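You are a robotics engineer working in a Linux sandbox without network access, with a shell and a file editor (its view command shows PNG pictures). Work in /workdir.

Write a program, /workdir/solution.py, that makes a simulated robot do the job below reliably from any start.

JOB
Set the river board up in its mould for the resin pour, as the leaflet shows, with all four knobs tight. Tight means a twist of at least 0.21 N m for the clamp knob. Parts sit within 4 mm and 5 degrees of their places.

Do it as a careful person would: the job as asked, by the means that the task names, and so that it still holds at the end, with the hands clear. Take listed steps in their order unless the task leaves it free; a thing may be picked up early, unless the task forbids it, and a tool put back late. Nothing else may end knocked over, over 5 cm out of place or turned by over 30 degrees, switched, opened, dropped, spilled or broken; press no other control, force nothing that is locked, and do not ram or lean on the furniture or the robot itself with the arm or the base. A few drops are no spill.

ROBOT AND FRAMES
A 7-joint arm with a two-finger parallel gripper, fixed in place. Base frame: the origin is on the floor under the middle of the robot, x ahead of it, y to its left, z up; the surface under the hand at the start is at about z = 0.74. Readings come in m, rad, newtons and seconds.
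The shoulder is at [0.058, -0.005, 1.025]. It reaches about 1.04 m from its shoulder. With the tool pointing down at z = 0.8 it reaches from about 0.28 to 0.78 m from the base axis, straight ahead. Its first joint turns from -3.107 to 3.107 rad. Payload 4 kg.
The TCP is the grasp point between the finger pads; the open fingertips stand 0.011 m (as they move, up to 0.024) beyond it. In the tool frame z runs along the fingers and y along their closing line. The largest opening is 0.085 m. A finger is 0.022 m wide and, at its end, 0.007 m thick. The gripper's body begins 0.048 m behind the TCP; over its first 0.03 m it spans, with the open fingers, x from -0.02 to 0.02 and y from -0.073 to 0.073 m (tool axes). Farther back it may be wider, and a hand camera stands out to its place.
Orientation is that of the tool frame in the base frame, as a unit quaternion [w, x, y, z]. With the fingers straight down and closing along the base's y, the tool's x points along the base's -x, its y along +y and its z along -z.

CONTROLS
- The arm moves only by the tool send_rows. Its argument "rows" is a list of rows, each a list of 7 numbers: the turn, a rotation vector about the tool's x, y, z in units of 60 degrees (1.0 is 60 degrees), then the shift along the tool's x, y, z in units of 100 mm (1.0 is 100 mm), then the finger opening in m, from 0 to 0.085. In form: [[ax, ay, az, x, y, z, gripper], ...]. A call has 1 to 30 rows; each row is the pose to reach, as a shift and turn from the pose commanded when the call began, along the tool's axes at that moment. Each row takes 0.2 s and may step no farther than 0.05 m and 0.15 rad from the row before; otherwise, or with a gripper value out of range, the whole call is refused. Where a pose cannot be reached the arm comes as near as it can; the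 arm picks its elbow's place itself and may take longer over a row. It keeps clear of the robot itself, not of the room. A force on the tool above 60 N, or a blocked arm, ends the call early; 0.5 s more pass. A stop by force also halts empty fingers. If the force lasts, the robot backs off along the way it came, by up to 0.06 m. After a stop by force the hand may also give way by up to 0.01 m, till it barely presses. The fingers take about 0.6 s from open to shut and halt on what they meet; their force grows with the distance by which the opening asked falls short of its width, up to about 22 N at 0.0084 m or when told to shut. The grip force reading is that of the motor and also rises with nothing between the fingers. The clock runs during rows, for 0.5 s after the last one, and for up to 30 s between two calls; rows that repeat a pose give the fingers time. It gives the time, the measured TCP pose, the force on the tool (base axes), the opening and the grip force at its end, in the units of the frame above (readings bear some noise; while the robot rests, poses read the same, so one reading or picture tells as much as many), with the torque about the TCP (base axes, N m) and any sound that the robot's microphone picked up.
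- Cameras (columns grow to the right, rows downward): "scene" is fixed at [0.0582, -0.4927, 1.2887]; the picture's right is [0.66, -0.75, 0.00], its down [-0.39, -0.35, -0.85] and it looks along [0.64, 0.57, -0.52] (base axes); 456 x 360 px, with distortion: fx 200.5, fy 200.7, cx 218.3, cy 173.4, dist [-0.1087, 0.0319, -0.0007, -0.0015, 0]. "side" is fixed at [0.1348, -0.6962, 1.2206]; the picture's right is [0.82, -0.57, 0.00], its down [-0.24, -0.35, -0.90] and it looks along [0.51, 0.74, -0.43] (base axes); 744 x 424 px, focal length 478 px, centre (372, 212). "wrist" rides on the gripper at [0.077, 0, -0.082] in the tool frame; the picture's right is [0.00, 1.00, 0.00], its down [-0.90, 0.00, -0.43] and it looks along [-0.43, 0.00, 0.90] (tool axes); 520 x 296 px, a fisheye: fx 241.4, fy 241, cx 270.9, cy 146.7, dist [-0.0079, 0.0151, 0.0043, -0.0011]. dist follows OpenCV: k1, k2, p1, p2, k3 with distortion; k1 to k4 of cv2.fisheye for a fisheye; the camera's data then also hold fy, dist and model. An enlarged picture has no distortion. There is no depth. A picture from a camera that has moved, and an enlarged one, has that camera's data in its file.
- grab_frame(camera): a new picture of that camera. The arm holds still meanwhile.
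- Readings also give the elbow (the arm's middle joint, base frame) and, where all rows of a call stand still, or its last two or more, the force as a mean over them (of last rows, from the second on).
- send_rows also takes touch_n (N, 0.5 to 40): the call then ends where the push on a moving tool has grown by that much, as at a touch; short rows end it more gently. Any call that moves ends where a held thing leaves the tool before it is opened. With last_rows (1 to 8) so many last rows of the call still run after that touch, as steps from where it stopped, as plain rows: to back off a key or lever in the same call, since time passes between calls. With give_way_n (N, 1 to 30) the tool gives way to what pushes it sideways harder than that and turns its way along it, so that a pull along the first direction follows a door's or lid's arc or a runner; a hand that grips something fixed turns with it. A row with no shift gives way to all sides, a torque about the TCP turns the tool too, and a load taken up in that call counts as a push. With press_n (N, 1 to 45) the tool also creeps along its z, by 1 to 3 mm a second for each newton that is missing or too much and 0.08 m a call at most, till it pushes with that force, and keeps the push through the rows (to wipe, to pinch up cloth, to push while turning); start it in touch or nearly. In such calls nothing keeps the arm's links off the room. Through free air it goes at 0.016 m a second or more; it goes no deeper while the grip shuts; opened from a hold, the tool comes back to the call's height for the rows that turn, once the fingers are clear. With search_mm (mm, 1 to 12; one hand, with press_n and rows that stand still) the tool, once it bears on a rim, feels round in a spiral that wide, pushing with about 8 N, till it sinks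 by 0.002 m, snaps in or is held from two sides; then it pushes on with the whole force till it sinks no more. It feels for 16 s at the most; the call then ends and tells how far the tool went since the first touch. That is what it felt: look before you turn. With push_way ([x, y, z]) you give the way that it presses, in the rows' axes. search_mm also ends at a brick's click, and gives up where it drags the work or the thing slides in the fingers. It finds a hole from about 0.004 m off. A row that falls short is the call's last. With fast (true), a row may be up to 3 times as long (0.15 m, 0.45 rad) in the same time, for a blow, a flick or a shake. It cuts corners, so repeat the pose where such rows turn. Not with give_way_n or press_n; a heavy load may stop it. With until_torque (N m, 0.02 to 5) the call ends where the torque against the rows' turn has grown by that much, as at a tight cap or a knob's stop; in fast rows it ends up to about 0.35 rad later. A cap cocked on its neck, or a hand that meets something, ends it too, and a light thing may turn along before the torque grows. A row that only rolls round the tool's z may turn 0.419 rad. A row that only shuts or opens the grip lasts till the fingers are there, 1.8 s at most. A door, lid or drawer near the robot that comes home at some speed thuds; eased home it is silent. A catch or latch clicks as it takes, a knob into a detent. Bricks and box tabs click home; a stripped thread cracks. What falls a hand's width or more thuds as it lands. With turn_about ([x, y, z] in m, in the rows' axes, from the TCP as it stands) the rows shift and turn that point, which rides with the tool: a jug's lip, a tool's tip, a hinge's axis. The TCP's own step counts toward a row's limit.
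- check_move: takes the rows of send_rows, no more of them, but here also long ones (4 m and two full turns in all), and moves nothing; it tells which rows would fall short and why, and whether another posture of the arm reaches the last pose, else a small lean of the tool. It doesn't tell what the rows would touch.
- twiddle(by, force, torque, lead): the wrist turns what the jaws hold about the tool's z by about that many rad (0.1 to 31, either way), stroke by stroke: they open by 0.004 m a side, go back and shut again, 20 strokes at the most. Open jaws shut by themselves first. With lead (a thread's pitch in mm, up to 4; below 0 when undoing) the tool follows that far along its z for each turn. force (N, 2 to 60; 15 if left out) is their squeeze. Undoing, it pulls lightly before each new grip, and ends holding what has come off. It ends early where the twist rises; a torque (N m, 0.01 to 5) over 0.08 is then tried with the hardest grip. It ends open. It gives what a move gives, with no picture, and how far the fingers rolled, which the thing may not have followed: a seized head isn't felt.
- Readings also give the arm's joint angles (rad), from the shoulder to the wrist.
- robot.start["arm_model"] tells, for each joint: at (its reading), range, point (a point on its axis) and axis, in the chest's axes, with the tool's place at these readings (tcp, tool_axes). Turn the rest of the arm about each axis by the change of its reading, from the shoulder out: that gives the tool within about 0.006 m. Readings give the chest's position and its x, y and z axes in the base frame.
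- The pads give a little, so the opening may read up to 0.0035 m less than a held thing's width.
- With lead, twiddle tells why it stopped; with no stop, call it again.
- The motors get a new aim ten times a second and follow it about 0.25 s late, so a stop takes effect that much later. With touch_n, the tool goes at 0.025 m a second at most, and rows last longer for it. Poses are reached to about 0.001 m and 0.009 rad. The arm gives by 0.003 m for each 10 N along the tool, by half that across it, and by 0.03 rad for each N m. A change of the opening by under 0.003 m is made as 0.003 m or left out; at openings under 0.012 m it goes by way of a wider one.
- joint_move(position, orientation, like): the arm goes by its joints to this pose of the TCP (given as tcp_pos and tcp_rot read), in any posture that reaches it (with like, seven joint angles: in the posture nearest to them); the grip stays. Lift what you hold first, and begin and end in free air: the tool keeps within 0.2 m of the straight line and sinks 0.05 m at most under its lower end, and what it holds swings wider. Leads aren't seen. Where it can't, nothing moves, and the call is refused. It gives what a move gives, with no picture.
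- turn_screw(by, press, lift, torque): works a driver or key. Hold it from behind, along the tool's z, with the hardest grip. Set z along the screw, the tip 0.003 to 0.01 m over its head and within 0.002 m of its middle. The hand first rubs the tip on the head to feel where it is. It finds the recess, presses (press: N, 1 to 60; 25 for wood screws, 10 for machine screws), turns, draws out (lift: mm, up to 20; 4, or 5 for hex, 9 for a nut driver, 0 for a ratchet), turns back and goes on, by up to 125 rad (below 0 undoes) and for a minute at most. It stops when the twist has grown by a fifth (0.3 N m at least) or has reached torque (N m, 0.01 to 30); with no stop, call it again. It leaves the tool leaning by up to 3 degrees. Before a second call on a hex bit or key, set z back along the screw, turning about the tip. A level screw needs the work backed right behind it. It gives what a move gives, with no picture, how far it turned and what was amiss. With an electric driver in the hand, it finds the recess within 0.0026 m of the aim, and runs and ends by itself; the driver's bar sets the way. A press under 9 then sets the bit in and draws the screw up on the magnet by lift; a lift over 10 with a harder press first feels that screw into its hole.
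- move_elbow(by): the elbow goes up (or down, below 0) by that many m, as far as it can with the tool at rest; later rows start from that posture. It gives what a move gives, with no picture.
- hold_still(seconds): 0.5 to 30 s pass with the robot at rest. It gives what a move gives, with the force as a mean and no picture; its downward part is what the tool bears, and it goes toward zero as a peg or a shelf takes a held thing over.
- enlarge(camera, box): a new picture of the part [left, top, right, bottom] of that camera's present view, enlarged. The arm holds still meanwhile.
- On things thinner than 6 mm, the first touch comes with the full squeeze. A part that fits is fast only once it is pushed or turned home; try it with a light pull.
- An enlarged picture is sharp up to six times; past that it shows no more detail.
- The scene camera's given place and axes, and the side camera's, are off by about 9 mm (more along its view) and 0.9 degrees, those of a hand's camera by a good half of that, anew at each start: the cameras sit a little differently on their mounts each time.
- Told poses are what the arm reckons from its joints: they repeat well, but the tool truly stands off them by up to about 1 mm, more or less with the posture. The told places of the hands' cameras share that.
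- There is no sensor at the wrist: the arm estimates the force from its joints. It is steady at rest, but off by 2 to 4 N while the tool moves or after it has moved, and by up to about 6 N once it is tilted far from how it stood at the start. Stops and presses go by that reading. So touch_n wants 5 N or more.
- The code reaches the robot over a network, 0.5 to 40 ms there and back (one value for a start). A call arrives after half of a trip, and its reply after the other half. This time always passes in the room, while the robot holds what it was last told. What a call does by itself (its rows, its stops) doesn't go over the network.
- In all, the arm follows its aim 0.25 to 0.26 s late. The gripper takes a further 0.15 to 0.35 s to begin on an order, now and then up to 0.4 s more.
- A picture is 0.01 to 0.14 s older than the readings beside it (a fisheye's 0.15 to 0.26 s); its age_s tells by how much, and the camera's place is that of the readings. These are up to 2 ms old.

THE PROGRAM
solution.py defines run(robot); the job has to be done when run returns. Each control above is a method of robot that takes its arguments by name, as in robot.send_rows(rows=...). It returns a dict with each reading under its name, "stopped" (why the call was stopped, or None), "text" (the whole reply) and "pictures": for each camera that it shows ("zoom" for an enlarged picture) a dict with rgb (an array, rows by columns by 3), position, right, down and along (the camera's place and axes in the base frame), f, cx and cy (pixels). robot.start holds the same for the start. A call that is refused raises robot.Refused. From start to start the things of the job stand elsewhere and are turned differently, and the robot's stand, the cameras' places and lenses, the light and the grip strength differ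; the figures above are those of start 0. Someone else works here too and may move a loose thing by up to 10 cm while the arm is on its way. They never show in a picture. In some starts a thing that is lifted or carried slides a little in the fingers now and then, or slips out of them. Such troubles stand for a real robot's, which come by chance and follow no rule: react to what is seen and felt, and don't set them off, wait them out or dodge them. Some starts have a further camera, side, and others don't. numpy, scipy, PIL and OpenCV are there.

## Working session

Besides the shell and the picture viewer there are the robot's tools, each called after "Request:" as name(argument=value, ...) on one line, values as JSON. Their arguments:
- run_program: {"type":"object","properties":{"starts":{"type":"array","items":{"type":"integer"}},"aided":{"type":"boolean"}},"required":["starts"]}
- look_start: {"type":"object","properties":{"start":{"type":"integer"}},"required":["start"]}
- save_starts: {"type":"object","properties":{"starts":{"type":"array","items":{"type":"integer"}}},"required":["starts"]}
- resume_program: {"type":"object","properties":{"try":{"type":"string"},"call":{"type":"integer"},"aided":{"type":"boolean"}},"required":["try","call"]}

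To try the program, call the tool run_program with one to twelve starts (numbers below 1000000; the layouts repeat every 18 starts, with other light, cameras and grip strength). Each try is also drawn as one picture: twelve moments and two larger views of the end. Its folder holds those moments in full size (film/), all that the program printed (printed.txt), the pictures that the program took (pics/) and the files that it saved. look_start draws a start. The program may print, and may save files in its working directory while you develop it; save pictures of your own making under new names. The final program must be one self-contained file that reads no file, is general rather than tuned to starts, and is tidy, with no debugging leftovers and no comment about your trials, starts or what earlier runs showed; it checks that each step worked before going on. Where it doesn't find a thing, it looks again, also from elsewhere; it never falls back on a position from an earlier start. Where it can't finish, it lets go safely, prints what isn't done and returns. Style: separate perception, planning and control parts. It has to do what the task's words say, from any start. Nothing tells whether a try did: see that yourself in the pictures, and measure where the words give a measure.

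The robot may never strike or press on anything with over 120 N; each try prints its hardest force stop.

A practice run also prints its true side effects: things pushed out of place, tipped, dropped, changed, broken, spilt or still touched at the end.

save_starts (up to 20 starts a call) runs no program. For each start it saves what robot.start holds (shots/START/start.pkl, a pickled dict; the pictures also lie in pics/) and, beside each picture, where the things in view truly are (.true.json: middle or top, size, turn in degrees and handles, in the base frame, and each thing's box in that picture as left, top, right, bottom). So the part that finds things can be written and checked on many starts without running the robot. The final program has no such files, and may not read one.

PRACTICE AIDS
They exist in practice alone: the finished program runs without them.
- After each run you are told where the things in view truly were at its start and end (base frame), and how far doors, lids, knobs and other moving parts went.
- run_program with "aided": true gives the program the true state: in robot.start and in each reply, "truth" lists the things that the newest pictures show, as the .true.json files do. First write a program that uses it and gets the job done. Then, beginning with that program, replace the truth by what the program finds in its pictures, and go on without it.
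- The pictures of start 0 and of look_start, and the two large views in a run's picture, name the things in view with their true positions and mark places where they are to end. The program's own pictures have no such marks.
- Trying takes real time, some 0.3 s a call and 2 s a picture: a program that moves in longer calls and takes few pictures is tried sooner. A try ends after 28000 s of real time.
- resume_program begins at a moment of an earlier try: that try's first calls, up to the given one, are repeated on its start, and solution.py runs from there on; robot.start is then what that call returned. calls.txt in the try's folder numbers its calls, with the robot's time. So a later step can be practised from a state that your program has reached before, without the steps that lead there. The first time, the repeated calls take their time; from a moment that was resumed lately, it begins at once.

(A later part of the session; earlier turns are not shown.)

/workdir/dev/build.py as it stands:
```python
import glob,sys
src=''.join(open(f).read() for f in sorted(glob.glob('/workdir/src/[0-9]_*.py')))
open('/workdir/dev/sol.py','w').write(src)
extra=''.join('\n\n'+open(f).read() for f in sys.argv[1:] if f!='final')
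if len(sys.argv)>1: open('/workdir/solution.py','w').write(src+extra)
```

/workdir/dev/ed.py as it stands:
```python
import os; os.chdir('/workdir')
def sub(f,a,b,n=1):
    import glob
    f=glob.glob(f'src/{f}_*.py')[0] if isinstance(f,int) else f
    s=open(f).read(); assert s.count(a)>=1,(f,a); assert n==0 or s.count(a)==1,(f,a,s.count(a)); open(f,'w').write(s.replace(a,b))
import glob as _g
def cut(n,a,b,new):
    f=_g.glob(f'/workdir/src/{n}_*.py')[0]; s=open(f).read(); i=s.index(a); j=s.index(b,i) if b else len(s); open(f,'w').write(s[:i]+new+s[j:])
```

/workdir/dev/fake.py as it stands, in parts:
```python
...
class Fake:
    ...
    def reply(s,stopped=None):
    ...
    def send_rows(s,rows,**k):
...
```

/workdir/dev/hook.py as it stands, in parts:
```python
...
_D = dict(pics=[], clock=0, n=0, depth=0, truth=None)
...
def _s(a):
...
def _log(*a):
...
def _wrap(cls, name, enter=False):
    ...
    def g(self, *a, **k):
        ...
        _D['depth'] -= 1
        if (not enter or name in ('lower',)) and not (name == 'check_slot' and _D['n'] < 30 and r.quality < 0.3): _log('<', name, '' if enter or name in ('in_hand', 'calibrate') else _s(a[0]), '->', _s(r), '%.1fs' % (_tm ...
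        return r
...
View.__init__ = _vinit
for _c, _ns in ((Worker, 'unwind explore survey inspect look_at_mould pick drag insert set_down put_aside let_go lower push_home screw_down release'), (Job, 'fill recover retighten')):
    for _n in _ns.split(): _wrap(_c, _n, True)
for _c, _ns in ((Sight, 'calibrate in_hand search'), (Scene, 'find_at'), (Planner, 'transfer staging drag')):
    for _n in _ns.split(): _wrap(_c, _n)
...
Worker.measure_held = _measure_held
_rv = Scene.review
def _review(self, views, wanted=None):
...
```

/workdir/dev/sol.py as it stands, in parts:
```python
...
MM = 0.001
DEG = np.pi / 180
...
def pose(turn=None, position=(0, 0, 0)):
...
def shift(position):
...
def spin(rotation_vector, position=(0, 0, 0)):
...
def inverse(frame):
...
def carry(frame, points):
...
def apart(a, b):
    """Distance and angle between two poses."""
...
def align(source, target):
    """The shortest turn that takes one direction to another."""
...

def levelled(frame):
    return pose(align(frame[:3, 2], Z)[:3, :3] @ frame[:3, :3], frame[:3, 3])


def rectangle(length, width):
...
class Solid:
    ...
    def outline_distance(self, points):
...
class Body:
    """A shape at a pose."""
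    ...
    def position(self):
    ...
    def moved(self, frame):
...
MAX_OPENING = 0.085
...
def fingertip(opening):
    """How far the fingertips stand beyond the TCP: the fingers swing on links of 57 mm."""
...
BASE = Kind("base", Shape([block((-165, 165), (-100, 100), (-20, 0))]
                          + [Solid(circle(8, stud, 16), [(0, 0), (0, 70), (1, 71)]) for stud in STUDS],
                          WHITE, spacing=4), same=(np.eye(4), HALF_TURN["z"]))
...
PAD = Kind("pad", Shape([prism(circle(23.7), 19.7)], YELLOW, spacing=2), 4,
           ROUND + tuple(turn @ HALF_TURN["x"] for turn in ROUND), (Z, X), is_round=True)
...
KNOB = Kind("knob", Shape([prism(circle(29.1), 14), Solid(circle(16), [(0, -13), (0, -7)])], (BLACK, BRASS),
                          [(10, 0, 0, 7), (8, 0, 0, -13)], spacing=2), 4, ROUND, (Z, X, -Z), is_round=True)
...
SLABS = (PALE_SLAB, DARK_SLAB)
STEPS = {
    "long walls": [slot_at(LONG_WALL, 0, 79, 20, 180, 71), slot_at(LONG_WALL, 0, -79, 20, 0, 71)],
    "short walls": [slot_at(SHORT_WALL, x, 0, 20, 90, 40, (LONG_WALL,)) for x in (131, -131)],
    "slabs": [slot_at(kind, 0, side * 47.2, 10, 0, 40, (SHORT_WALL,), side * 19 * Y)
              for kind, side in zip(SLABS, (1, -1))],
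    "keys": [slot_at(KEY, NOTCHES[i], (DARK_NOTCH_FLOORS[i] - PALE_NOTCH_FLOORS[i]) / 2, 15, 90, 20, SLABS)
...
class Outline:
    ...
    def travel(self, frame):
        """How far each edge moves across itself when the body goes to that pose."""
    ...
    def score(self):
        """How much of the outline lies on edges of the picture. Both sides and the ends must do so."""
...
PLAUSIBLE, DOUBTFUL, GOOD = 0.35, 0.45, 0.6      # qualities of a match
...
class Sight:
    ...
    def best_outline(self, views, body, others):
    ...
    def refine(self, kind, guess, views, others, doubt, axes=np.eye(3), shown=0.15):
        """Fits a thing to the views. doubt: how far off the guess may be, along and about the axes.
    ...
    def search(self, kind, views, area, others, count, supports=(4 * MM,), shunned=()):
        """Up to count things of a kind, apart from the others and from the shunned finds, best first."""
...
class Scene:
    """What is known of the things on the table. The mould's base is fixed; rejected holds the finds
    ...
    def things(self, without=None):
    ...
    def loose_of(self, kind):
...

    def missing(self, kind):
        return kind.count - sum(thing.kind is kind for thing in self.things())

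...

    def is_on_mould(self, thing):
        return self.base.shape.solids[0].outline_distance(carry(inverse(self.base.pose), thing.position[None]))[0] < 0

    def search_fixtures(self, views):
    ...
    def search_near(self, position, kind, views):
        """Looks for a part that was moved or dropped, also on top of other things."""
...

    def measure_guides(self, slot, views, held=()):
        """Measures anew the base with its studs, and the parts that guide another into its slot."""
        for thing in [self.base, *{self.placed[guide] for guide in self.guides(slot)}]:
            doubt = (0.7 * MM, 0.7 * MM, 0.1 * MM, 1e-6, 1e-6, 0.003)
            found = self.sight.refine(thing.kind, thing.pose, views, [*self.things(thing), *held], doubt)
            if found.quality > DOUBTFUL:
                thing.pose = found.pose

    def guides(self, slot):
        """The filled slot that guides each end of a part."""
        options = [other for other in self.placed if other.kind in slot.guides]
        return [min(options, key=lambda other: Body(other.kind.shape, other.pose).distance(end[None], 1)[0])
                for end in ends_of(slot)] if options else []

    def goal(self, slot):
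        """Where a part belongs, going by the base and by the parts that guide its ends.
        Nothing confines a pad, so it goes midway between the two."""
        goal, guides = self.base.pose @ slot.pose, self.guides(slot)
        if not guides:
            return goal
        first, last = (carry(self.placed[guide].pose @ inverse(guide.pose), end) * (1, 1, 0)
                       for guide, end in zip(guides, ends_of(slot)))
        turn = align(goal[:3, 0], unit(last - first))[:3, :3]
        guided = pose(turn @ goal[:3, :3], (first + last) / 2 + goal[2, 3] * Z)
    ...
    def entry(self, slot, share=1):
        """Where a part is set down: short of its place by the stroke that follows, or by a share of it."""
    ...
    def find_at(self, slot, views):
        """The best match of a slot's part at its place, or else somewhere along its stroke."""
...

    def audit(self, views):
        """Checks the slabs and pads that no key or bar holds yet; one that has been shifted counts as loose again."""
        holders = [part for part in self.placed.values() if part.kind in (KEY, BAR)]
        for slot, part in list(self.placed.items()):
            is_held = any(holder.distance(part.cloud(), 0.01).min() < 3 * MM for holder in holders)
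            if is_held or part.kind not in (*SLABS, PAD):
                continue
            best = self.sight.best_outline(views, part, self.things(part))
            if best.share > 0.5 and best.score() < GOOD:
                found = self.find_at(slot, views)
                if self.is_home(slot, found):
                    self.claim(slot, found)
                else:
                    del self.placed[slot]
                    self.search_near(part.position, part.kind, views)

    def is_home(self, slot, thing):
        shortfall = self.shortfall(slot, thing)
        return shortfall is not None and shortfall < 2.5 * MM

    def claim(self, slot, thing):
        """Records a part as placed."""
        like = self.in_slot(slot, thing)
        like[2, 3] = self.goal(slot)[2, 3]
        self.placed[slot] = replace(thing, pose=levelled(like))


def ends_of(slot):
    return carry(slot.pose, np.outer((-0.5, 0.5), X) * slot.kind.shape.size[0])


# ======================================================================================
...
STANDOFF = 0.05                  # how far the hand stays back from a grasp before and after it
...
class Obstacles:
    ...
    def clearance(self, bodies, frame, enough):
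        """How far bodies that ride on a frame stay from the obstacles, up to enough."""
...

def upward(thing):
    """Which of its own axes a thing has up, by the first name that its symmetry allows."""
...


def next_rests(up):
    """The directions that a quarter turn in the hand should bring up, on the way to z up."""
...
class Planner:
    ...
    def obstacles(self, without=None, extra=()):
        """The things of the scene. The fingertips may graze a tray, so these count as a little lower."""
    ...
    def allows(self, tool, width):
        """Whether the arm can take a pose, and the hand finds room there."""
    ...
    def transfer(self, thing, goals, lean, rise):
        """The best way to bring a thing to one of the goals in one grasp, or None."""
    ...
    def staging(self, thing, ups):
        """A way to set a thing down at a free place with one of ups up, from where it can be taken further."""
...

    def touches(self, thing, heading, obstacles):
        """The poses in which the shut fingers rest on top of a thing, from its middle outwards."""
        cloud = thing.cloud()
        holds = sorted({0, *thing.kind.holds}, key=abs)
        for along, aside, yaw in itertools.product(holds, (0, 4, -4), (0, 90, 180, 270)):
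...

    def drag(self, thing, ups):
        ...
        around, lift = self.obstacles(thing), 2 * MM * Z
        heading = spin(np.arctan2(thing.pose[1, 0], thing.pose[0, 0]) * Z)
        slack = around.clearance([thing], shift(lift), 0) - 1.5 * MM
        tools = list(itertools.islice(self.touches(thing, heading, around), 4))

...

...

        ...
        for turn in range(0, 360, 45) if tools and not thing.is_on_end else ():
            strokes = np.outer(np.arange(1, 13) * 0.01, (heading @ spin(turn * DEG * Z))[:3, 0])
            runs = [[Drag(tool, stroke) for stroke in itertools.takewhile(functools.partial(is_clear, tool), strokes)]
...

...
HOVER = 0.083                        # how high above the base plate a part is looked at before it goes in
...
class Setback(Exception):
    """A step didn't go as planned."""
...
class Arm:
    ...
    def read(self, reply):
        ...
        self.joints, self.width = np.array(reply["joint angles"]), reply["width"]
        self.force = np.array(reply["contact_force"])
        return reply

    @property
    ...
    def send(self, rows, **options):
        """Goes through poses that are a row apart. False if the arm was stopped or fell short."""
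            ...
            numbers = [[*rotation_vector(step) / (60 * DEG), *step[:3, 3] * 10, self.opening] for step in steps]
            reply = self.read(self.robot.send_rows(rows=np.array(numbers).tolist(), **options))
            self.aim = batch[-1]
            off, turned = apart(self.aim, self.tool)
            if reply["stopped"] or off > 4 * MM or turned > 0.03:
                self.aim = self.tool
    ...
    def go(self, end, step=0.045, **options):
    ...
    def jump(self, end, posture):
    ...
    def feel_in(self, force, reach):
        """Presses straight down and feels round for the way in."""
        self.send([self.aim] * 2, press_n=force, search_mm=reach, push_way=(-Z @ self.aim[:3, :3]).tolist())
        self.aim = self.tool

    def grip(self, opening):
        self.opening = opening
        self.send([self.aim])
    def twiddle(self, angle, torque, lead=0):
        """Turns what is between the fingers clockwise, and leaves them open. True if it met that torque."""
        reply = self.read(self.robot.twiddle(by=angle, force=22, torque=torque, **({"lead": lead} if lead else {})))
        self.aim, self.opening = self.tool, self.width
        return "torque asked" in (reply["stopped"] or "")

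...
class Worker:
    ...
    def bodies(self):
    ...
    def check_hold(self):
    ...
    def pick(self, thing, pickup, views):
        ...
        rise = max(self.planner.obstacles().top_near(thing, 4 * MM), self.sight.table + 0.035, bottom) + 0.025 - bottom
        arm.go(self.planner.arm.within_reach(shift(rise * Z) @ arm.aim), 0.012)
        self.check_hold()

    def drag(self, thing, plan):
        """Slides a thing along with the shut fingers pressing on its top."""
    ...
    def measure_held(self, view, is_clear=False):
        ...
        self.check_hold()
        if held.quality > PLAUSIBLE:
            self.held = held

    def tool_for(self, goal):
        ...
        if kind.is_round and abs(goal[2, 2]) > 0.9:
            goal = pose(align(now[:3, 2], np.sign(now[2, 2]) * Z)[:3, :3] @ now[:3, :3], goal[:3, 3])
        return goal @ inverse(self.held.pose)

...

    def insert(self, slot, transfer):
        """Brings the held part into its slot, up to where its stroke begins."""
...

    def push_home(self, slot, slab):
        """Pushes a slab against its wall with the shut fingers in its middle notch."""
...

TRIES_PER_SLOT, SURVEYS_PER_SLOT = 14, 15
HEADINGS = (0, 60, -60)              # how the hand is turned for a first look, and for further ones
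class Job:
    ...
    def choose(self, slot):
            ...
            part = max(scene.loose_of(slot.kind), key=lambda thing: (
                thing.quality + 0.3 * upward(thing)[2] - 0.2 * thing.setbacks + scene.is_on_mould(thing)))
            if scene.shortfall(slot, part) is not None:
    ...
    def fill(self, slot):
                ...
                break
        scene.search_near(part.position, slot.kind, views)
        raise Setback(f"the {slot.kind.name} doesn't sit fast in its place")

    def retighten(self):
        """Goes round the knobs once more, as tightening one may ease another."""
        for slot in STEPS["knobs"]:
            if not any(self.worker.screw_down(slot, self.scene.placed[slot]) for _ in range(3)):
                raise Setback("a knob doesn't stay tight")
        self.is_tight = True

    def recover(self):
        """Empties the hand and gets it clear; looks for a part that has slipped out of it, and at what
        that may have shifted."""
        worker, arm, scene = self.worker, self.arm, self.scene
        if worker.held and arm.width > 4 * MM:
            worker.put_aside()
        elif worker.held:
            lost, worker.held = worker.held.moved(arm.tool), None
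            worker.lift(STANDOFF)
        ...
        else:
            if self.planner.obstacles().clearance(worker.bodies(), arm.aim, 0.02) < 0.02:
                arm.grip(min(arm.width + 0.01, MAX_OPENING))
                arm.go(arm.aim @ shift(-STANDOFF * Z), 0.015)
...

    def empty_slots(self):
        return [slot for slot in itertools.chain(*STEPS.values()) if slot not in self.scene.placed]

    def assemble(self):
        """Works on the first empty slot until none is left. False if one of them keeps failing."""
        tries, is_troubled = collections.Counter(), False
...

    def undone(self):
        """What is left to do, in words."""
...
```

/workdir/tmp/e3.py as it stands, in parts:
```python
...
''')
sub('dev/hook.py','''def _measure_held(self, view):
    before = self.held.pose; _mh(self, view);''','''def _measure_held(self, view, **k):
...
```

```bash
cd /workdir && grep -h search_mm runs/033_start3022/log.txt | grep -E "^ *278 " | sed 's/joint angles.*elbow//' ; grep -h search_mm runs/0{27,28,33}_*/log.txt | grep -v "it sank" | sed -E 's/.*(the tool went since the first touch: [^|]*).*chest axes: [^|]*(.*)/\1 \2/' | cut -c1-200 | head -14; cat > tmp/fn.py <<'EOF'
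import re,glob,numpy as np
out={'s':[], 'n':[]}
for f in glob.glob('runs/02[78]_*/log.txt')+glob.glob('runs/033_*/log.txt'):
    L=[l for l in open(f)]
    for i,l in enumerate(L):
        if 'search_mm' in l:
            nx=[x for x in L[i+1:i+6] if '. send_rows' in x or 'release' in x]
            if nx and 'release' not in nx[0]:
                g=lambda s:np.array([float(v) for v in re.search(r'\((\S+) (\S+) (\S+) \| (\S+) (\S+) (\S+)\)',s).groups()])
                d=g(nx[0])-g(l); d[3:]=(d[3:]+180)%360-180
                out['s' if 'it sank' in l else 'n'].append((round(float(np.hypot(*d[:2])),1),round(float(d[3]),1)))
for k,v in out.items(): print(k,*v)
EOF
python tmp/fn.py | fold -w 200
```

```text
 278  490.0    . send_rows 2 {'press_n': 10, 'search_mm': 3} (580.3 278.2 801.9 | -0.2 -5.0 179.8) w15.7 F [-2.5  3.7  5. ] q [ 0.   1.4  0.8 -0.5]  clock: 490.0 | tcp_pos: [0.5803, 0.2782, 0.8019] | tcp_rot: [0.002, 0.999, -0.002, 0.044] | contact_force: [-2.5, 3.7, 5.0] | mean force: [-2.38, 1.46, 6.41] | torque: [-0.06, 0.11, -0.18] | width: 0.0157 | finger_force: 22.6 | : [0.338, 0.1542, 1.3009] | joints allow a turn about the tool's z of: [3.142, -4.189] | the tool went since the first touch: [0.0017, 0.0017, -0.005] | chest position: [-0.0, 0.0001, 1.0249] | chest axes: [[1.0, 0.0, 0.0002], [0.0, 1.0, 0.0], [-0.0002, 0.0, 1.0]]
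the tool went since the first touch: [0.0001, -0.0007, -0.0007]  
the tool went since the first touch: [0.0003, 0.0011, -0.0002]  
the tool went since the first touch: [-0.0002, -0.0019, -0.002]  
the tool went since the first touch: [0.0016, -0.002, 0.0]  
the tool went since the first touch: [0.0, 0.0004, -0.001]  
the tool went since the first touch: [0.0028, 0.0001, -0.0031]  
the tool went since the first touch: [0.0045, -0.0007, -0.0014]  
the tool went since the first touch: [0.0011, -0.0005, -0.0034]  
the tool went since the first touch: [0.0022, -0.0015, -0.002]  
the tool went since the first touch: [0.0084, -0.0025, -0.002]  
the tool went since the first touch: [-0.0018, -0.002, -0.0047]  
the tool went since the first touch: [0.0049, -0.0014, 0.0002]  
the tool went since the first touch: [-0.0003, 0.0002, -0.0004]  
the tool went since the first touch: [-0.0019, 0.0, -0.0007]  
s (0.7, 0.1) (0.2, 0.0) (0.0, 0.0) (0.3, 0.0) (0.2, 0.0) (0.5, 0.0) (0.3, 0.0) (0.2, 0.0) (0.4, 0.0) (0.4, 0.0) (0.6, -0.2) (1.0, 0.0) (0.3, -0.1) (1.0, 0.0) (0.6, 0.0) (0.4, 0.0) (0.6, 0.0) (0.7, 0.0
) (0.9, -0.1) (0.3, 0.1) (0.2, -0.1) (0.3, 0.1) (0.4, 0.0) (0.5, -0.1) (0.3, 0.0) (0.3, 0.0) (0.4, 0.0) (0.9, 0.1) (2.4, 0.8) (2.1, 0.6) (0.4, 0.1)
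n (3.4, 0.5) (3.1, -0.4) (0.7, 1.0) (1.4, 0.5) (2.2, 0.6) (1.6, -0.1) (1.4, -1.2) (1.6, 0.0) (3.8, 0.6) (1.7, 0.0) (1.8, 0.3) (1.5, -0.1) (0.7, -0.6) (4.6, 0.5) (1.6, 0.5) (2.7, 0.9) (3.4, 0.6) (1.3, 
0.3) (2.7, 0.4) (1.5, -0.5) (2.7, 1.0) (1.5, 1.1) (1.9, -0.4) (2.4, 0.5) (2.5, 0.4) (2.6, 0.8) (1.8, 1.0) (1.7, 0.6) (2.7, 1.4) (2.0, 0.9) (2.5, 1.0) (3.0, 0.5) (2.6, -0.2) (2.4, 0.4) (2.8, 0.4) (2.6,
 0.5) (2.8, 0.8) (2.5, 1.0) (1.7, 0.5) (0.6, -0.8) (1.7, -0.8) (1.5, -1.0) (2.6, 0.3)
```

```bash
cd /workdir && cat > tmp/e4.py <<'EOF'
import sys; sys.path.insert(0,'dev')
from ed import *
# ---- scene
sub(4,'''    def missing(self, kind):
''','''    def empty_slots(self):
        return [slot for slot in itertools.chain(*STEPS.values()) if slot not in self.placed]

    def missing(self, kind):
''')
sub(4,'''    def is_on_mould(self, thing):
        return self.base.shape.solids[0].outline_distance(carry(inverse(self.base.pose), thing.position[None]))[0] < 0
''','''    def is_over_mould(self, frame):
        return self.base.shape.solids[0].outline_distance((inverse(self.base.pose) @ frame)[None, :3, 3])[0] < 0
''')
cut(4,'    def measure_guides(','    def guides(self, slot):','''    def measure_guides(self, slot, views, held=()):
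        """Measures anew the base with its studs, and the parts that guide another into its slot.
        Returns how well each of them matched."""
        qualities = []
        for thing in [self.base, *(self.placed[guide] for guide in dict.fromkeys(self.guides(slot)))]:
            doubt = (0.7 * MM, 0.7 * MM, 0.1 * MM, 1e-6, 1e-6, 0.003)
            found = self.sight.refine(thing.kind, thing.pose, views, [*self.things(thing), *held], doubt)
            qualities.append(found.quality)
            if found.quality > DOUBTFUL:
                thing.pose = found.pose
        return np.array(qualities)

    def follow_base(self, views):
        """Finds the base again where it has been pushed; the parts on it have gone along."""
        fits = [self.sight.refine(BASE, self.base.pose, views, self.things(self.base), (off, off, 1e-6, 1e-6, 1e-6, 8 * off))
                for off in (MM, 4 * MM, 12 * MM)]
        found = max(fits, key=lambda thing: thing.quality)
        if found.quality > max(fits[0].quality + 0.1, PLAUSIBLE):
            step = found.pose @ inverse(self.base.pose)
            for thing in (self.base, *self.placed.values()):
                thing.pose = step @ thing.pose

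''')
cut(4,'    def audit(self, views):','    def is_home(self, slot, thing):','''    def audit(self, views):
        """Checks the whole mould. A part that has been shifted counts as loose again, and one that
        had been lost sight of may turn out to be in its place."""
        self.follow_base(views)
        for slot in self.empty_slots():
            found = self.missing(slot.kind) > 0 and self.find_at(slot, views)
            if found and found.quality > GOOD and self.is_home(slot, found):
                self.claim(slot, found)
        gone = []
        for slot, part in self.placed.items():
            best = self.sight.best_outline(views, part, self.things(part))
            if part.kind is not KNOB and best.share > 0.5 and best.score() < GOOD:
                found = self.find_at(slot, views)
                if self.is_home(slot, found):
                    self.claim(slot, found)
                elif part.kind is PAD or not 0.2 < found.quality <= PLAUSIBLE:      # in between, it is in doubt
                    gone.append(slot)
        for part in [self.placed.pop(slot) for slot in gone]:
            self.search_near(part.position, part.kind, views)

    def strays(self):
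        """The loose parts on the mould that are in the way of the next step, the topmost first.
        A slab can't go back in while there are keys, so these then count as loose too."""
        kind = self.empty_slots()[0].kind
        if kind in SLABS and self.loose_of(kind):
            self.loose += [self.placed.pop(slot) for slot in STEPS["keys"] if slot in self.placed]
        found = [thing for thing in self.loose
                 if self.is_over_mould(thing.pose) and thing.quality > DOUBTFUL and thing.setbacks < 3]
        return [] if [thing.kind for thing in found] == [kind] else sorted(found, key=lambda thing: -thing.top)

''')
# ---- control
sub(6,'''        self.force = np.array(reply["contact_force"])
        return reply
''','''        self.stopped = reply.get("stopped") or ""
        return reply
''')
sub(6,'''            reply = self.read(self.robot.send_rows(rows=np.array(numbers).tolist(), **options))
''','''            self.read(self.robot.send_rows(rows=np.array(numbers).tolist(), **options))
''')
sub(6,'''            if reply["stopped"] or off''','''            if self.stopped or off''')
sub(6,'''        reply = self.read(self.robot.twiddle(''','''        self.read(self.robot.twiddle(''')
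sub(6,'''in (reply["stopped"] or "")''','''in self.stopped''')
sub(6,'''        self.send([self.aim] * 2, press_n=force, search_mm=reach, push_way=(-Z @ self.aim[:3, :3]).tolist())
        self.aim = self.tool
''','''        self.send([self.aim] * 2, press_n=force, search_mm=reach, push_way=(-Z @ self.aim[:3, :3]).tolist())
        self.aim = self.tool
        if not self.stopped:             # a search that runs out leaves the arm straining sideways
            self.jump(self.tool, self.joints)
''')
sub(6,'''        arm.go(self.planner.arm.within_reach(shift(rise * Z) @ arm.aim), 0.012)
        self.check_hold()

''','''        if self.scene.is_over_mould(thing.pose):
            self.pull(rise)
        else:
            arm.go(self.planner.arm.within_reach(shift(rise * Z) @ arm.aim), 0.012)
        self.check_hold()

    def pull(self, height):
        """Draws the held part out of the mould. If it sticks, it is put back before the mould comes along."""
        start = self.arm.aim
        end = self.planner.arm.within_reach(shift(height * Z) @ start)
        if not any(self.arm.go(end, 4 * MM, touch_n=7) for _ in range(2)):
            self.check_hold()
            self.arm.go(start, 2 * MM, touch_n=15)
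            self.leave_jammed()

    def leave_jammed(self):
        """Lets go of a part that has jammed in its guides, and presses on its high end to free it."""
        arm, part = self.arm, self.release(min(self.arm.width + 8 * MM, MAX_OPENING))
        part.quality = PLAUSIBLE
        self.scene.loose.append(part)
        tool = max(self.planner.touches(part, self.planner.obstacles(part)),
                   key=lambda tool: round(tool[2, 3], 3), default=None)
        if tool is not None:
            arm.grip(0)
            self.travel(shift(0.03 * Z) @ tool)
            arm.go(shift(-HOVER * Z) @ tool, 3 * MM, touch_n=20)
            part.pose = levelled(part.pose)
            part.pose[2, 3] += carry(arm.tool, fingertip(0) * Z)[2] - part.top
            self.lift(STANDOFF)
        raise Setback(f"the {part.kind.name} jammed")

''')
cut(6,'    def insert(self, slot, transfer):','    def push_home(','''    def work_in(self, goal, force):
        """Feels the held part into its guides. Returns how far its high end then stands above its goal."""
        self.arm.feel_in(force, 3)
        self.measure_held(self.view())
        return self.held.moved(self.arm.tool).top - Body(self.held.shape, goal).top

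    def straighten(self, at_top):
        """Levels the held part where it is: at the height of its middle, or else of its high end."""
        part = self.held.moved(self.arm.aim)
        level = Body(part.shape, levelled(part.pose))
        foot = part.position - part.shape.size[2] / 2 * part.pose[:3, 2] * np.sign(part.pose[2, 2])
        level.pose[:2, 3] = foot[:2]
        level.pose[2, 3] += at_top * (part.top - level.top)
        self.arm.go(level.pose @ inverse(self.held.pose), 2 * MM, touch_n=12)

    def seat(self, slot, goal):
        """Lowers the held part into its guides. True once it is down; otherwise it is left level, to be drawn out.
        One that binds with both ends in would take its guides along if it were drawn out, so it has to go on."""
        down, entered = np.clip(slot.entry / 3, 2.5 * MM, 0.01), (slot.entry - 3 * MM) * (not slot.kind.is_round)
        if self.lower(self.tool_for(goal), slot.entry) < 2.5 * MM:
            return True
        proud = self.work_in(goal, 10)
        if down < proud < entered:
            self.straighten(at_top=False)
            proud = self.work_in(goal, 15)
            if down < proud < entered - 2 * MM and self.held.quality > GOOD:
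                self.leave_jammed()
        if proud > down:
            self.straighten(at_top=True)
        return proud <= down

    def insert(self, slot, transfer):
        """Brings the held part into its slot, up to where its stroke begins."""
        arm, scene, within_reach = self.arm, self.scene, self.planner.arm.within_reach
        like, hover, seen = inverse(scene.entry(slot)) @ transfer.goal, shift(hover_height(slot) * Z), 0
        for _ in range(4):
            start, tool = arm.aim, scene.entry(slot) @ like @ inverse(self.held.pose)
            side = np.copysign(1, tool[:3, 1] @ (scene.base.position - scene.entry(slot)[:3, 3])) * tool[:3, 1]
            self.travel(within_reach(shift(0.03 * side + 0.012 * Z) @ hover @ tool))
            view = self.view()
            self.measure_held(view)
            before, seen = seen, scene.measure_guides(slot, [view], [self.held.moved(view.tool)])
            if np.any(seen < before - 0.35):
                arm.go(start)
                self.let_go()
                raise Setback(f"the {slot.kind.name} has taken another part along")
            goal = scene.entry(slot) @ like
            if not self.planner.allows(self.tool_for(goal), arm.width):
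                raise Setback(f"the {slot.kind.name} has shifted too far in the fingers")
            above = within_reach(hover @ self.tool_for(goal))
            arm.go(above)
            if self.seat(slot, goal):
                return
            self.pull(above[2, 3] - arm.aim[2, 3])
        raise Setback(f"the {slot.kind.name} didn't go in")

''')
sub(6,'''        if held.quality > PLAUSIBLE:
            self.held = held
''','''        self.held = held if held.quality > PLAUSIBLE else replace(self.held, quality=0)
''')
# ---- geometry / planning
sub(1,'''def levelled(frame):
    return pose(align(frame[:3, 2], Z)[:3, :3] @ frame[:3, :3], frame[:3, 3])
''','''def levelled(frame):
    """The pose with its z axis turned straight up or down, whichever is nearer."""
    return pose(align(frame[:3, 2], np.copysign(1, frame[2, 2]) * Z)[:3, :3] @ frame[:3, :3], frame[:3, 3])
''')
sub(6,'''            goal = pose(align(now[:3, 2], np.sign(now[2, 2]) * Z)[:3, :3] @ now[:3, :3], goal[:3, 3])
''','''            goal = pose(levelled(now)[:3, :3], goal[:3, 3])
''')
sub(5,'''    def touches(self, thing, heading, obstacles):
        """The poses in which the shut fingers rest on top of a thing, from its middle outwards."""
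        cloud = thing.cloud()
''','''    def touches(self, thing, obstacles):
        """The poses in which the shut fingers rest on top of a thing, from its middle outwards."""
        cloud, heading = thing.cloud(), heading_of(thing)
''')
sub(5,'''        heading = spin(np.arctan2(thing.pose[1, 0], thing.pose[0, 0]) * Z)
''','')
sub(5,'self.touches(thing, heading, around)','self.touches(thing, around)')
sub(5,'(heading @ spin(turn * DEG * Z))[:3, 0]','(heading_of(thing) @ spin(turn * DEG * Z))[:3, 0]')
sub(5,'''def upward(thing):''','''def heading_of(thing):
    return spin(np.arctan2(thing.pose[1, 0], thing.pose[0, 0]) * Z)


def upward(thing):''')
# ---- job
sub(7,'scene.is_on_mould(thing)','scene.is_over_mould(thing.pose)')
sub(7,'''        scene.search_near(part.position, slot.kind, views)
        raise Setback(f"the {slot.kind.name} doesn't sit fast in its place")
''','''        scene.search_near(part.position, slot.kind, views)
        scene.audit(views)
        raise Setback(f"the {slot.kind.name} doesn't sit fast in its place")

    def clear_away(self, part):
        """Takes a part off the mould and sets it down on the table."""
        worker, up = self.worker, upward(part)
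        with self.blaming(part, is_doubtful=False):
            views = worker.inspect(part, HEADINGS[part.setbacks % 3])
            if part not in self.scene.loose:
                return
            plan = self.planner.staging(part, (*next_rests(up), up))
            if not plan:
                raise Setback(f"there is no way to take the {part.kind.name} off the mould")
            worker.pick(part, plan.pickup, views)
        worker.inspect(worker.set_down(plan.goal, plan.opening))
        self.scene.audit(worker.look_at_mould())
''')
cut(7,'''        else:
            if self.planner.obstacles()''','    def undone(self):','''        else:
            is_near = scene.is_over_mould(arm.aim)
            if self.planner.obstacles().clearance(worker.bodies(), arm.aim, 0.02) < 0.02:
                arm.grip(min(arm.width + 0.01, MAX_OPENING))
                arm.go(arm.aim @ shift(-STANDOFF * Z), 0.015)
            if not is_near:
                return
        scene.audit(worker.look_at_mould())

    def assemble(self):
        """Works on the first empty slot until none is left. False if one of them keeps failing."""
        scene, tries, is_troubled = self.scene, collections.Counter(), False
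        while scene.empty_slots():
            slot = scene.empty_slots()[0]
            tries[slot] += 1
            if tries[slot] > TRIES_PER_SLOT or self.surveys > SURVEYS_PER_SLOT:
                return False
            try:
                if is_troubled:
                    self.recover()
                elif scene.strays():
                    self.clear_away(scene.strays()[0])
                else:
                    self.fill(slot)
                    self.surveys = 0
                is_troubled = False
            except self.setbacks as setback:
                print(f"Setback: {setback}.")
                is_troubled = True
        return True

''')
sub(7,'TRIES_PER_SLOT, SURVEYS_PER_SLOT = 14, 15','TRIES_PER_SLOT, SURVEYS_PER_SLOT = 30, 15')
sub('dev/hook.py',"lower push_home screw_down release'), (Job, 'fill recover retighten')","lower push_home screw_down release pull leave_jammed straighten work_in'), (Job, 'fill recover retighten clear_away')")
sub('dev/hook.py',"name in ('lower',)","name in ('lower', 'work_in')")
sub('dev/hook.py',"(Scene, 'find_at')","(Scene, 'search_near')")
sub('dev/hook.py',"_rv = Scene.review","""_fa = Scene.find_at
def _find_at(self, slot, views):
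    r = _fa(self, slot, views)
    if not _D.get('audit') or not self.is_home(slot, r) and slot in self.placed: _log('< find_at' if not _D.get('audit') else 'audit', _s(slot), '->', _s(r))
    return r
Scene.find_at = _find_at
_au = Scene.audit
def _audit(self, views):
    before = dict(self.placed); b = self.base.pose.copy(); _D['audit'] = True
    try: _au(self, views)
    finally: _D['audit'] = False
    if set(before) != set(self.placed) or apart(b, self.base.pose)[0] > 1e-4: _log('AUDIT lost', _s([s for s in before if s not in self.placed]), 'won', _s([s for s in self.placed if s not in before]), 'base', _s(self.base))
Scene.audit = _audit
_mg = Scene.measure_guides
def _measure_guides(self, slot, views, held=()):
    r = _mg(self, slot, views, held)
    if len(views) == 1: _log('guides', r.round(2))
    return r
Scene.measure_guides = _measure_guides
_rv = Scene.review""")
sub('dev/hook.py',"(Scene, 'search_near'), ","")
EOF
python tmp/e4.py && python dev/build.py && grep -n "\.force\|is_on_mould\|self.empty_slots" src/*.py; awk 'length > 120 {print FILENAME":"FNR": "length": "$0}' src/*.py
```

```text
src/4_sight.py:499:        for slot in self.empty_slots():
src/4_sight.py:518:        kind = self.empty_slots()[0].kind
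src/4_sight.py:436: 125:         fits = [self.sight.refine(BASE, self.base.pose, views, self.things(self.base), (off, off, 1e-6, 1e-6, 1e-6, 8 * off))
```

```bash
cd /workdir && wc -l src/*.py && cat src/7_job.py
```

```text
   270 src/1_geometry.py
   149 src/2_models.py
   180 src/3_vision.py
   537 src/4_sight.py
   428 src/5_planning.py
   455 src/6_control.py
   220 src/7_job.py
  2239 total


# ======================================================================================
# Job
# ======================================================================================

TRIES_PER_SLOT, SURVEYS_PER_SLOT = 30, 15
HEADINGS = (0, 60, -60)              # how the hand is turned for a first look, and for further ones


class Job:
    """Fills the mould's slots in the leaflet's order."""

    def __init__(self, robot):
        self.worker = Worker(robot)
        self.scene, self.planner, self.arm = self.worker.scene, self.worker.planner, self.worker.arm
        self.setbacks = (Setback, robot.Refused)
        self.surveys, self.is_tight = 0, False

    def begin(self):
        self.scene.search_parts(self.worker.explore())

    def look_around(self, slot):
        """Looks for a part anew, each time from other places: all over the table, and then on the mould."""
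        worker, scene = self.worker, self.scene
        self.surveys += 1
        if self.surveys % 3 == 0:
            scene.readmit()
        views = worker.survey((-1) ** self.surveys * 4 * (self.surveys % 5))
        scene.review(views)
        scene.search_parts(views)
        if not scene.loose_of(slot.kind):
            views = worker.look_at_mould(HEADINGS[self.surveys % 3])
            part = scene.find_at(slot, views)
            if scene.shortfall(slot, part) is None:
                scene.search_near(scene.base.position, slot.kind, views)
            else:
                scene.loose.append(part)

    def choose(self, slot):
        """A loose part for a slot, as measured from close by, and the views that show it.
        One that lies on the mould is in the way, so it goes first."""
        scene = self.scene
        for _ in range(6):
            if not scene.loose_of(slot.kind):
                self.look_around(slot)
                continue
            part = max(scene.loose_of(slot.kind), key=lambda thing: (
                thing.quality + 0.3 * upward(thing)[2] - 0.2 * thing.setbacks + scene.is_over_mould(thing.pose)))
            if scene.shortfall(slot, part) is not None:
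                return part, []
            with self.blaming(part, is_doubtful=True):
                views = self.worker.inspect(part, HEADINGS[part.setbacks % 3])
            if part in scene.loose:
                return part, views
            scene.reject(part)
        raise Setback(f"no {slot.kind.name} was found")

    @contextlib.contextmanager
    def blaming(self, part, is_doubtful):
        """Counts a setback against a find; a doubtful one is given up after three of them."""
        try:
            yield
        except Setback:
            part.setbacks += 1
            if is_doubtful and part.setbacks >= 3:
                self.scene.reject(part)
            raise

    def plan_for(self, slot, part):
        """The next thing to do with a part: bring it to its slot, set it down more handily, or drag it free."""
        planner, up = self.planner, upward(part)
        goals, ups = [self.scene.entry(slot) @ turn for turn in slot.kind.same], (*next_rests(up), up)
        plan = ((part.setbacks % 3 == 2 and planner.drag(part, ups))
                or (up[2] > 0 and planner.transfer(part, goals, 30 * DEG, hover_height(slot)))
                or planner.staging(part, ups) or planner.drag(part, ups))
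        if not plan:
            raise Setback(f"there is no way to take the {part.kind.name}")
        return plan

    def bring(self, slot):
        """Brings a part into the slot, in as many moves as that needs. Returns the part as it was left."""
        worker, scene = self.worker, self.scene
        part, views = self.choose(slot)
        for _ in range(8):
            if scene.shortfall(slot, part) is not None:
                scene.loose.remove(part)
                return part
            with self.blaming(part, is_doubtful=part.quality < GOOD):
                plan = self.plan_for(slot, part)
                if isinstance(plan, Drag):
                    worker.drag(part, plan)
                    part.setbacks = 0
                else:
                    worker.pick(part, plan.pickup, views)
            if worker.held and plan.is_final:
                worker.insert(slot, plan)
                return worker.release(plan.opening)
            if worker.held:
                part = worker.set_down(plan.goal, plan.opening)
            views = worker.inspect(part)
            if part not in scene.loose:
                part, views = self.choose(slot)
        raise Setback(f"the {slot.kind.name} couldn't be turned the right way up")

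    def fill(self, slot):
        """Brings a part to its slot, pushes or screws it home if it needs that, and checks it."""
        worker, scene = self.worker, self.scene
        part = self.bring(slot)
        is_there, is_fast = True, slot.kind is not KNOB
        for heading in HEADINGS:
            if is_there and slot.kind is KNOB:
                is_fast = worker.screw_down(slot, part)
            elif is_there and slot.kind in SLABS:
                worker.push_home(slot, part)
            views = worker.look_at_mould(heading)
            scene.measure_guides(slot, views, [part])
            part = scene.find_at(slot, views)
            if is_fast and scene.is_home(slot, part):
                scene.claim(slot, part)
                return scene.audit(views)
            is_there = scene.shortfall(slot, part) is not None
            if not is_there and part.quality > GOOD:
                break
        scene.search_near(part.position, slot.kind, views)
        scene.audit(views)
        raise Setback(f"the {slot.kind.name} doesn't sit fast in its place")

    def clear_away(self, part):
        """Takes a part off the mould and sets it down on the table."""
        worker, up = self.worker, upward(part)
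        with self.blaming(part, is_doubtful=False):
            views = worker.inspect(part, HEADINGS[part.setbacks % 3])
            if part not in self.scene.loose:
                return
            plan = self.planner.staging(part, (*next_rests(up), up))
            if not plan:
                raise Setback(f"there is no way to take the {part.kind.name} off the mould")
            worker.pick(part, plan.pickup, views)
        worker.inspect(worker.set_down(plan.goal, plan.opening))
        self.scene.audit(worker.look_at_mould())

    def retighten(self):
        """Goes round the knobs once more, as tightening one may ease another."""
        for slot in STEPS["knobs"]:
            if not any(self.worker.screw_down(slot, self.scene.placed[slot]) for _ in range(3)):
                raise Setback("a knob doesn't stay tight")
        self.is_tight = True

    def recover(self):
        """Empties the hand and gets it clear; looks for a part that has slipped out of it, and at what
        that may have shifted."""
        worker, arm, scene = self.worker, self.arm, self.scene
        if worker.held and arm.width > 4 * MM:
            worker.put_aside()
        elif worker.held:
            lost, worker.held = worker.held.moved(arm.tool), None
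            worker.lift(STANDOFF)
            arm.grip(MAX_OPENING)
            place = lost.position * (1, 1, 0) + scene.base.position * Z
            scene.search_near(place, lost.kind, worker.look_at(place, 0.33, (-0.05, 0.05)))
        else:
            is_near = scene.is_over_mould(arm.aim)
            if self.planner.obstacles().clearance(worker.bodies(), arm.aim, 0.02) < 0.02:
                arm.grip(min(arm.width + 0.01, MAX_OPENING))
                arm.go(arm.aim @ shift(-STANDOFF * Z), 0.015)
            if not is_near:
                return
        scene.audit(worker.look_at_mould())

    def assemble(self):
        """Works on the first empty slot until none is left. False if one of them keeps failing."""
        scene, tries, is_troubled = self.scene, collections.Counter(), False
        while scene.empty_slots():
            slot = scene.empty_slots()[0]
            tries[slot] += 1
            if tries[slot] > TRIES_PER_SLOT or self.surveys > SURVEYS_PER_SLOT:
                return False
            try:
                if is_troubled:
                    self.recover()
                elif scene.strays():
                    self.clear_away(scene.strays()[0])
                else:
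                    self.fill(slot)
                    self.surveys = 0
                is_troubled = False
            except self.setbacks as setback:
                print(f"Setback: {setback}.")
                is_troubled = True
        return True

    def undone(self):
        """What is left to do, in words."""
        counts = {name: sum(slot not in self.scene.placed for slot in slots) for name, slots in STEPS.items()}
        return ([f"placing {count} of the {name}" for name, count in counts.items() if count]
                + ["tightening all four knobs"] * (not self.is_tight))

    def finish(self):
        """Lets go of what is still held and lifts the hand clear."""
        worker = self.worker
        if worker.held and self.arm.width > 4 * MM:
            worker.let_go()
        worker.held = None
        worker.lift(0.08)

    def do(self):
        try:
            self.begin()
            if self.assemble():
                self.retighten()
        except self.setbacks as setback:
            print(f"Setback: {setback}.")
        self.finish()
        undone = "; ".join(self.undone())
        print(f"Not done: {undone}." if undone else "The board is set up and its knobs are tight.")


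def run(robot):
    Job(robot).do()
```

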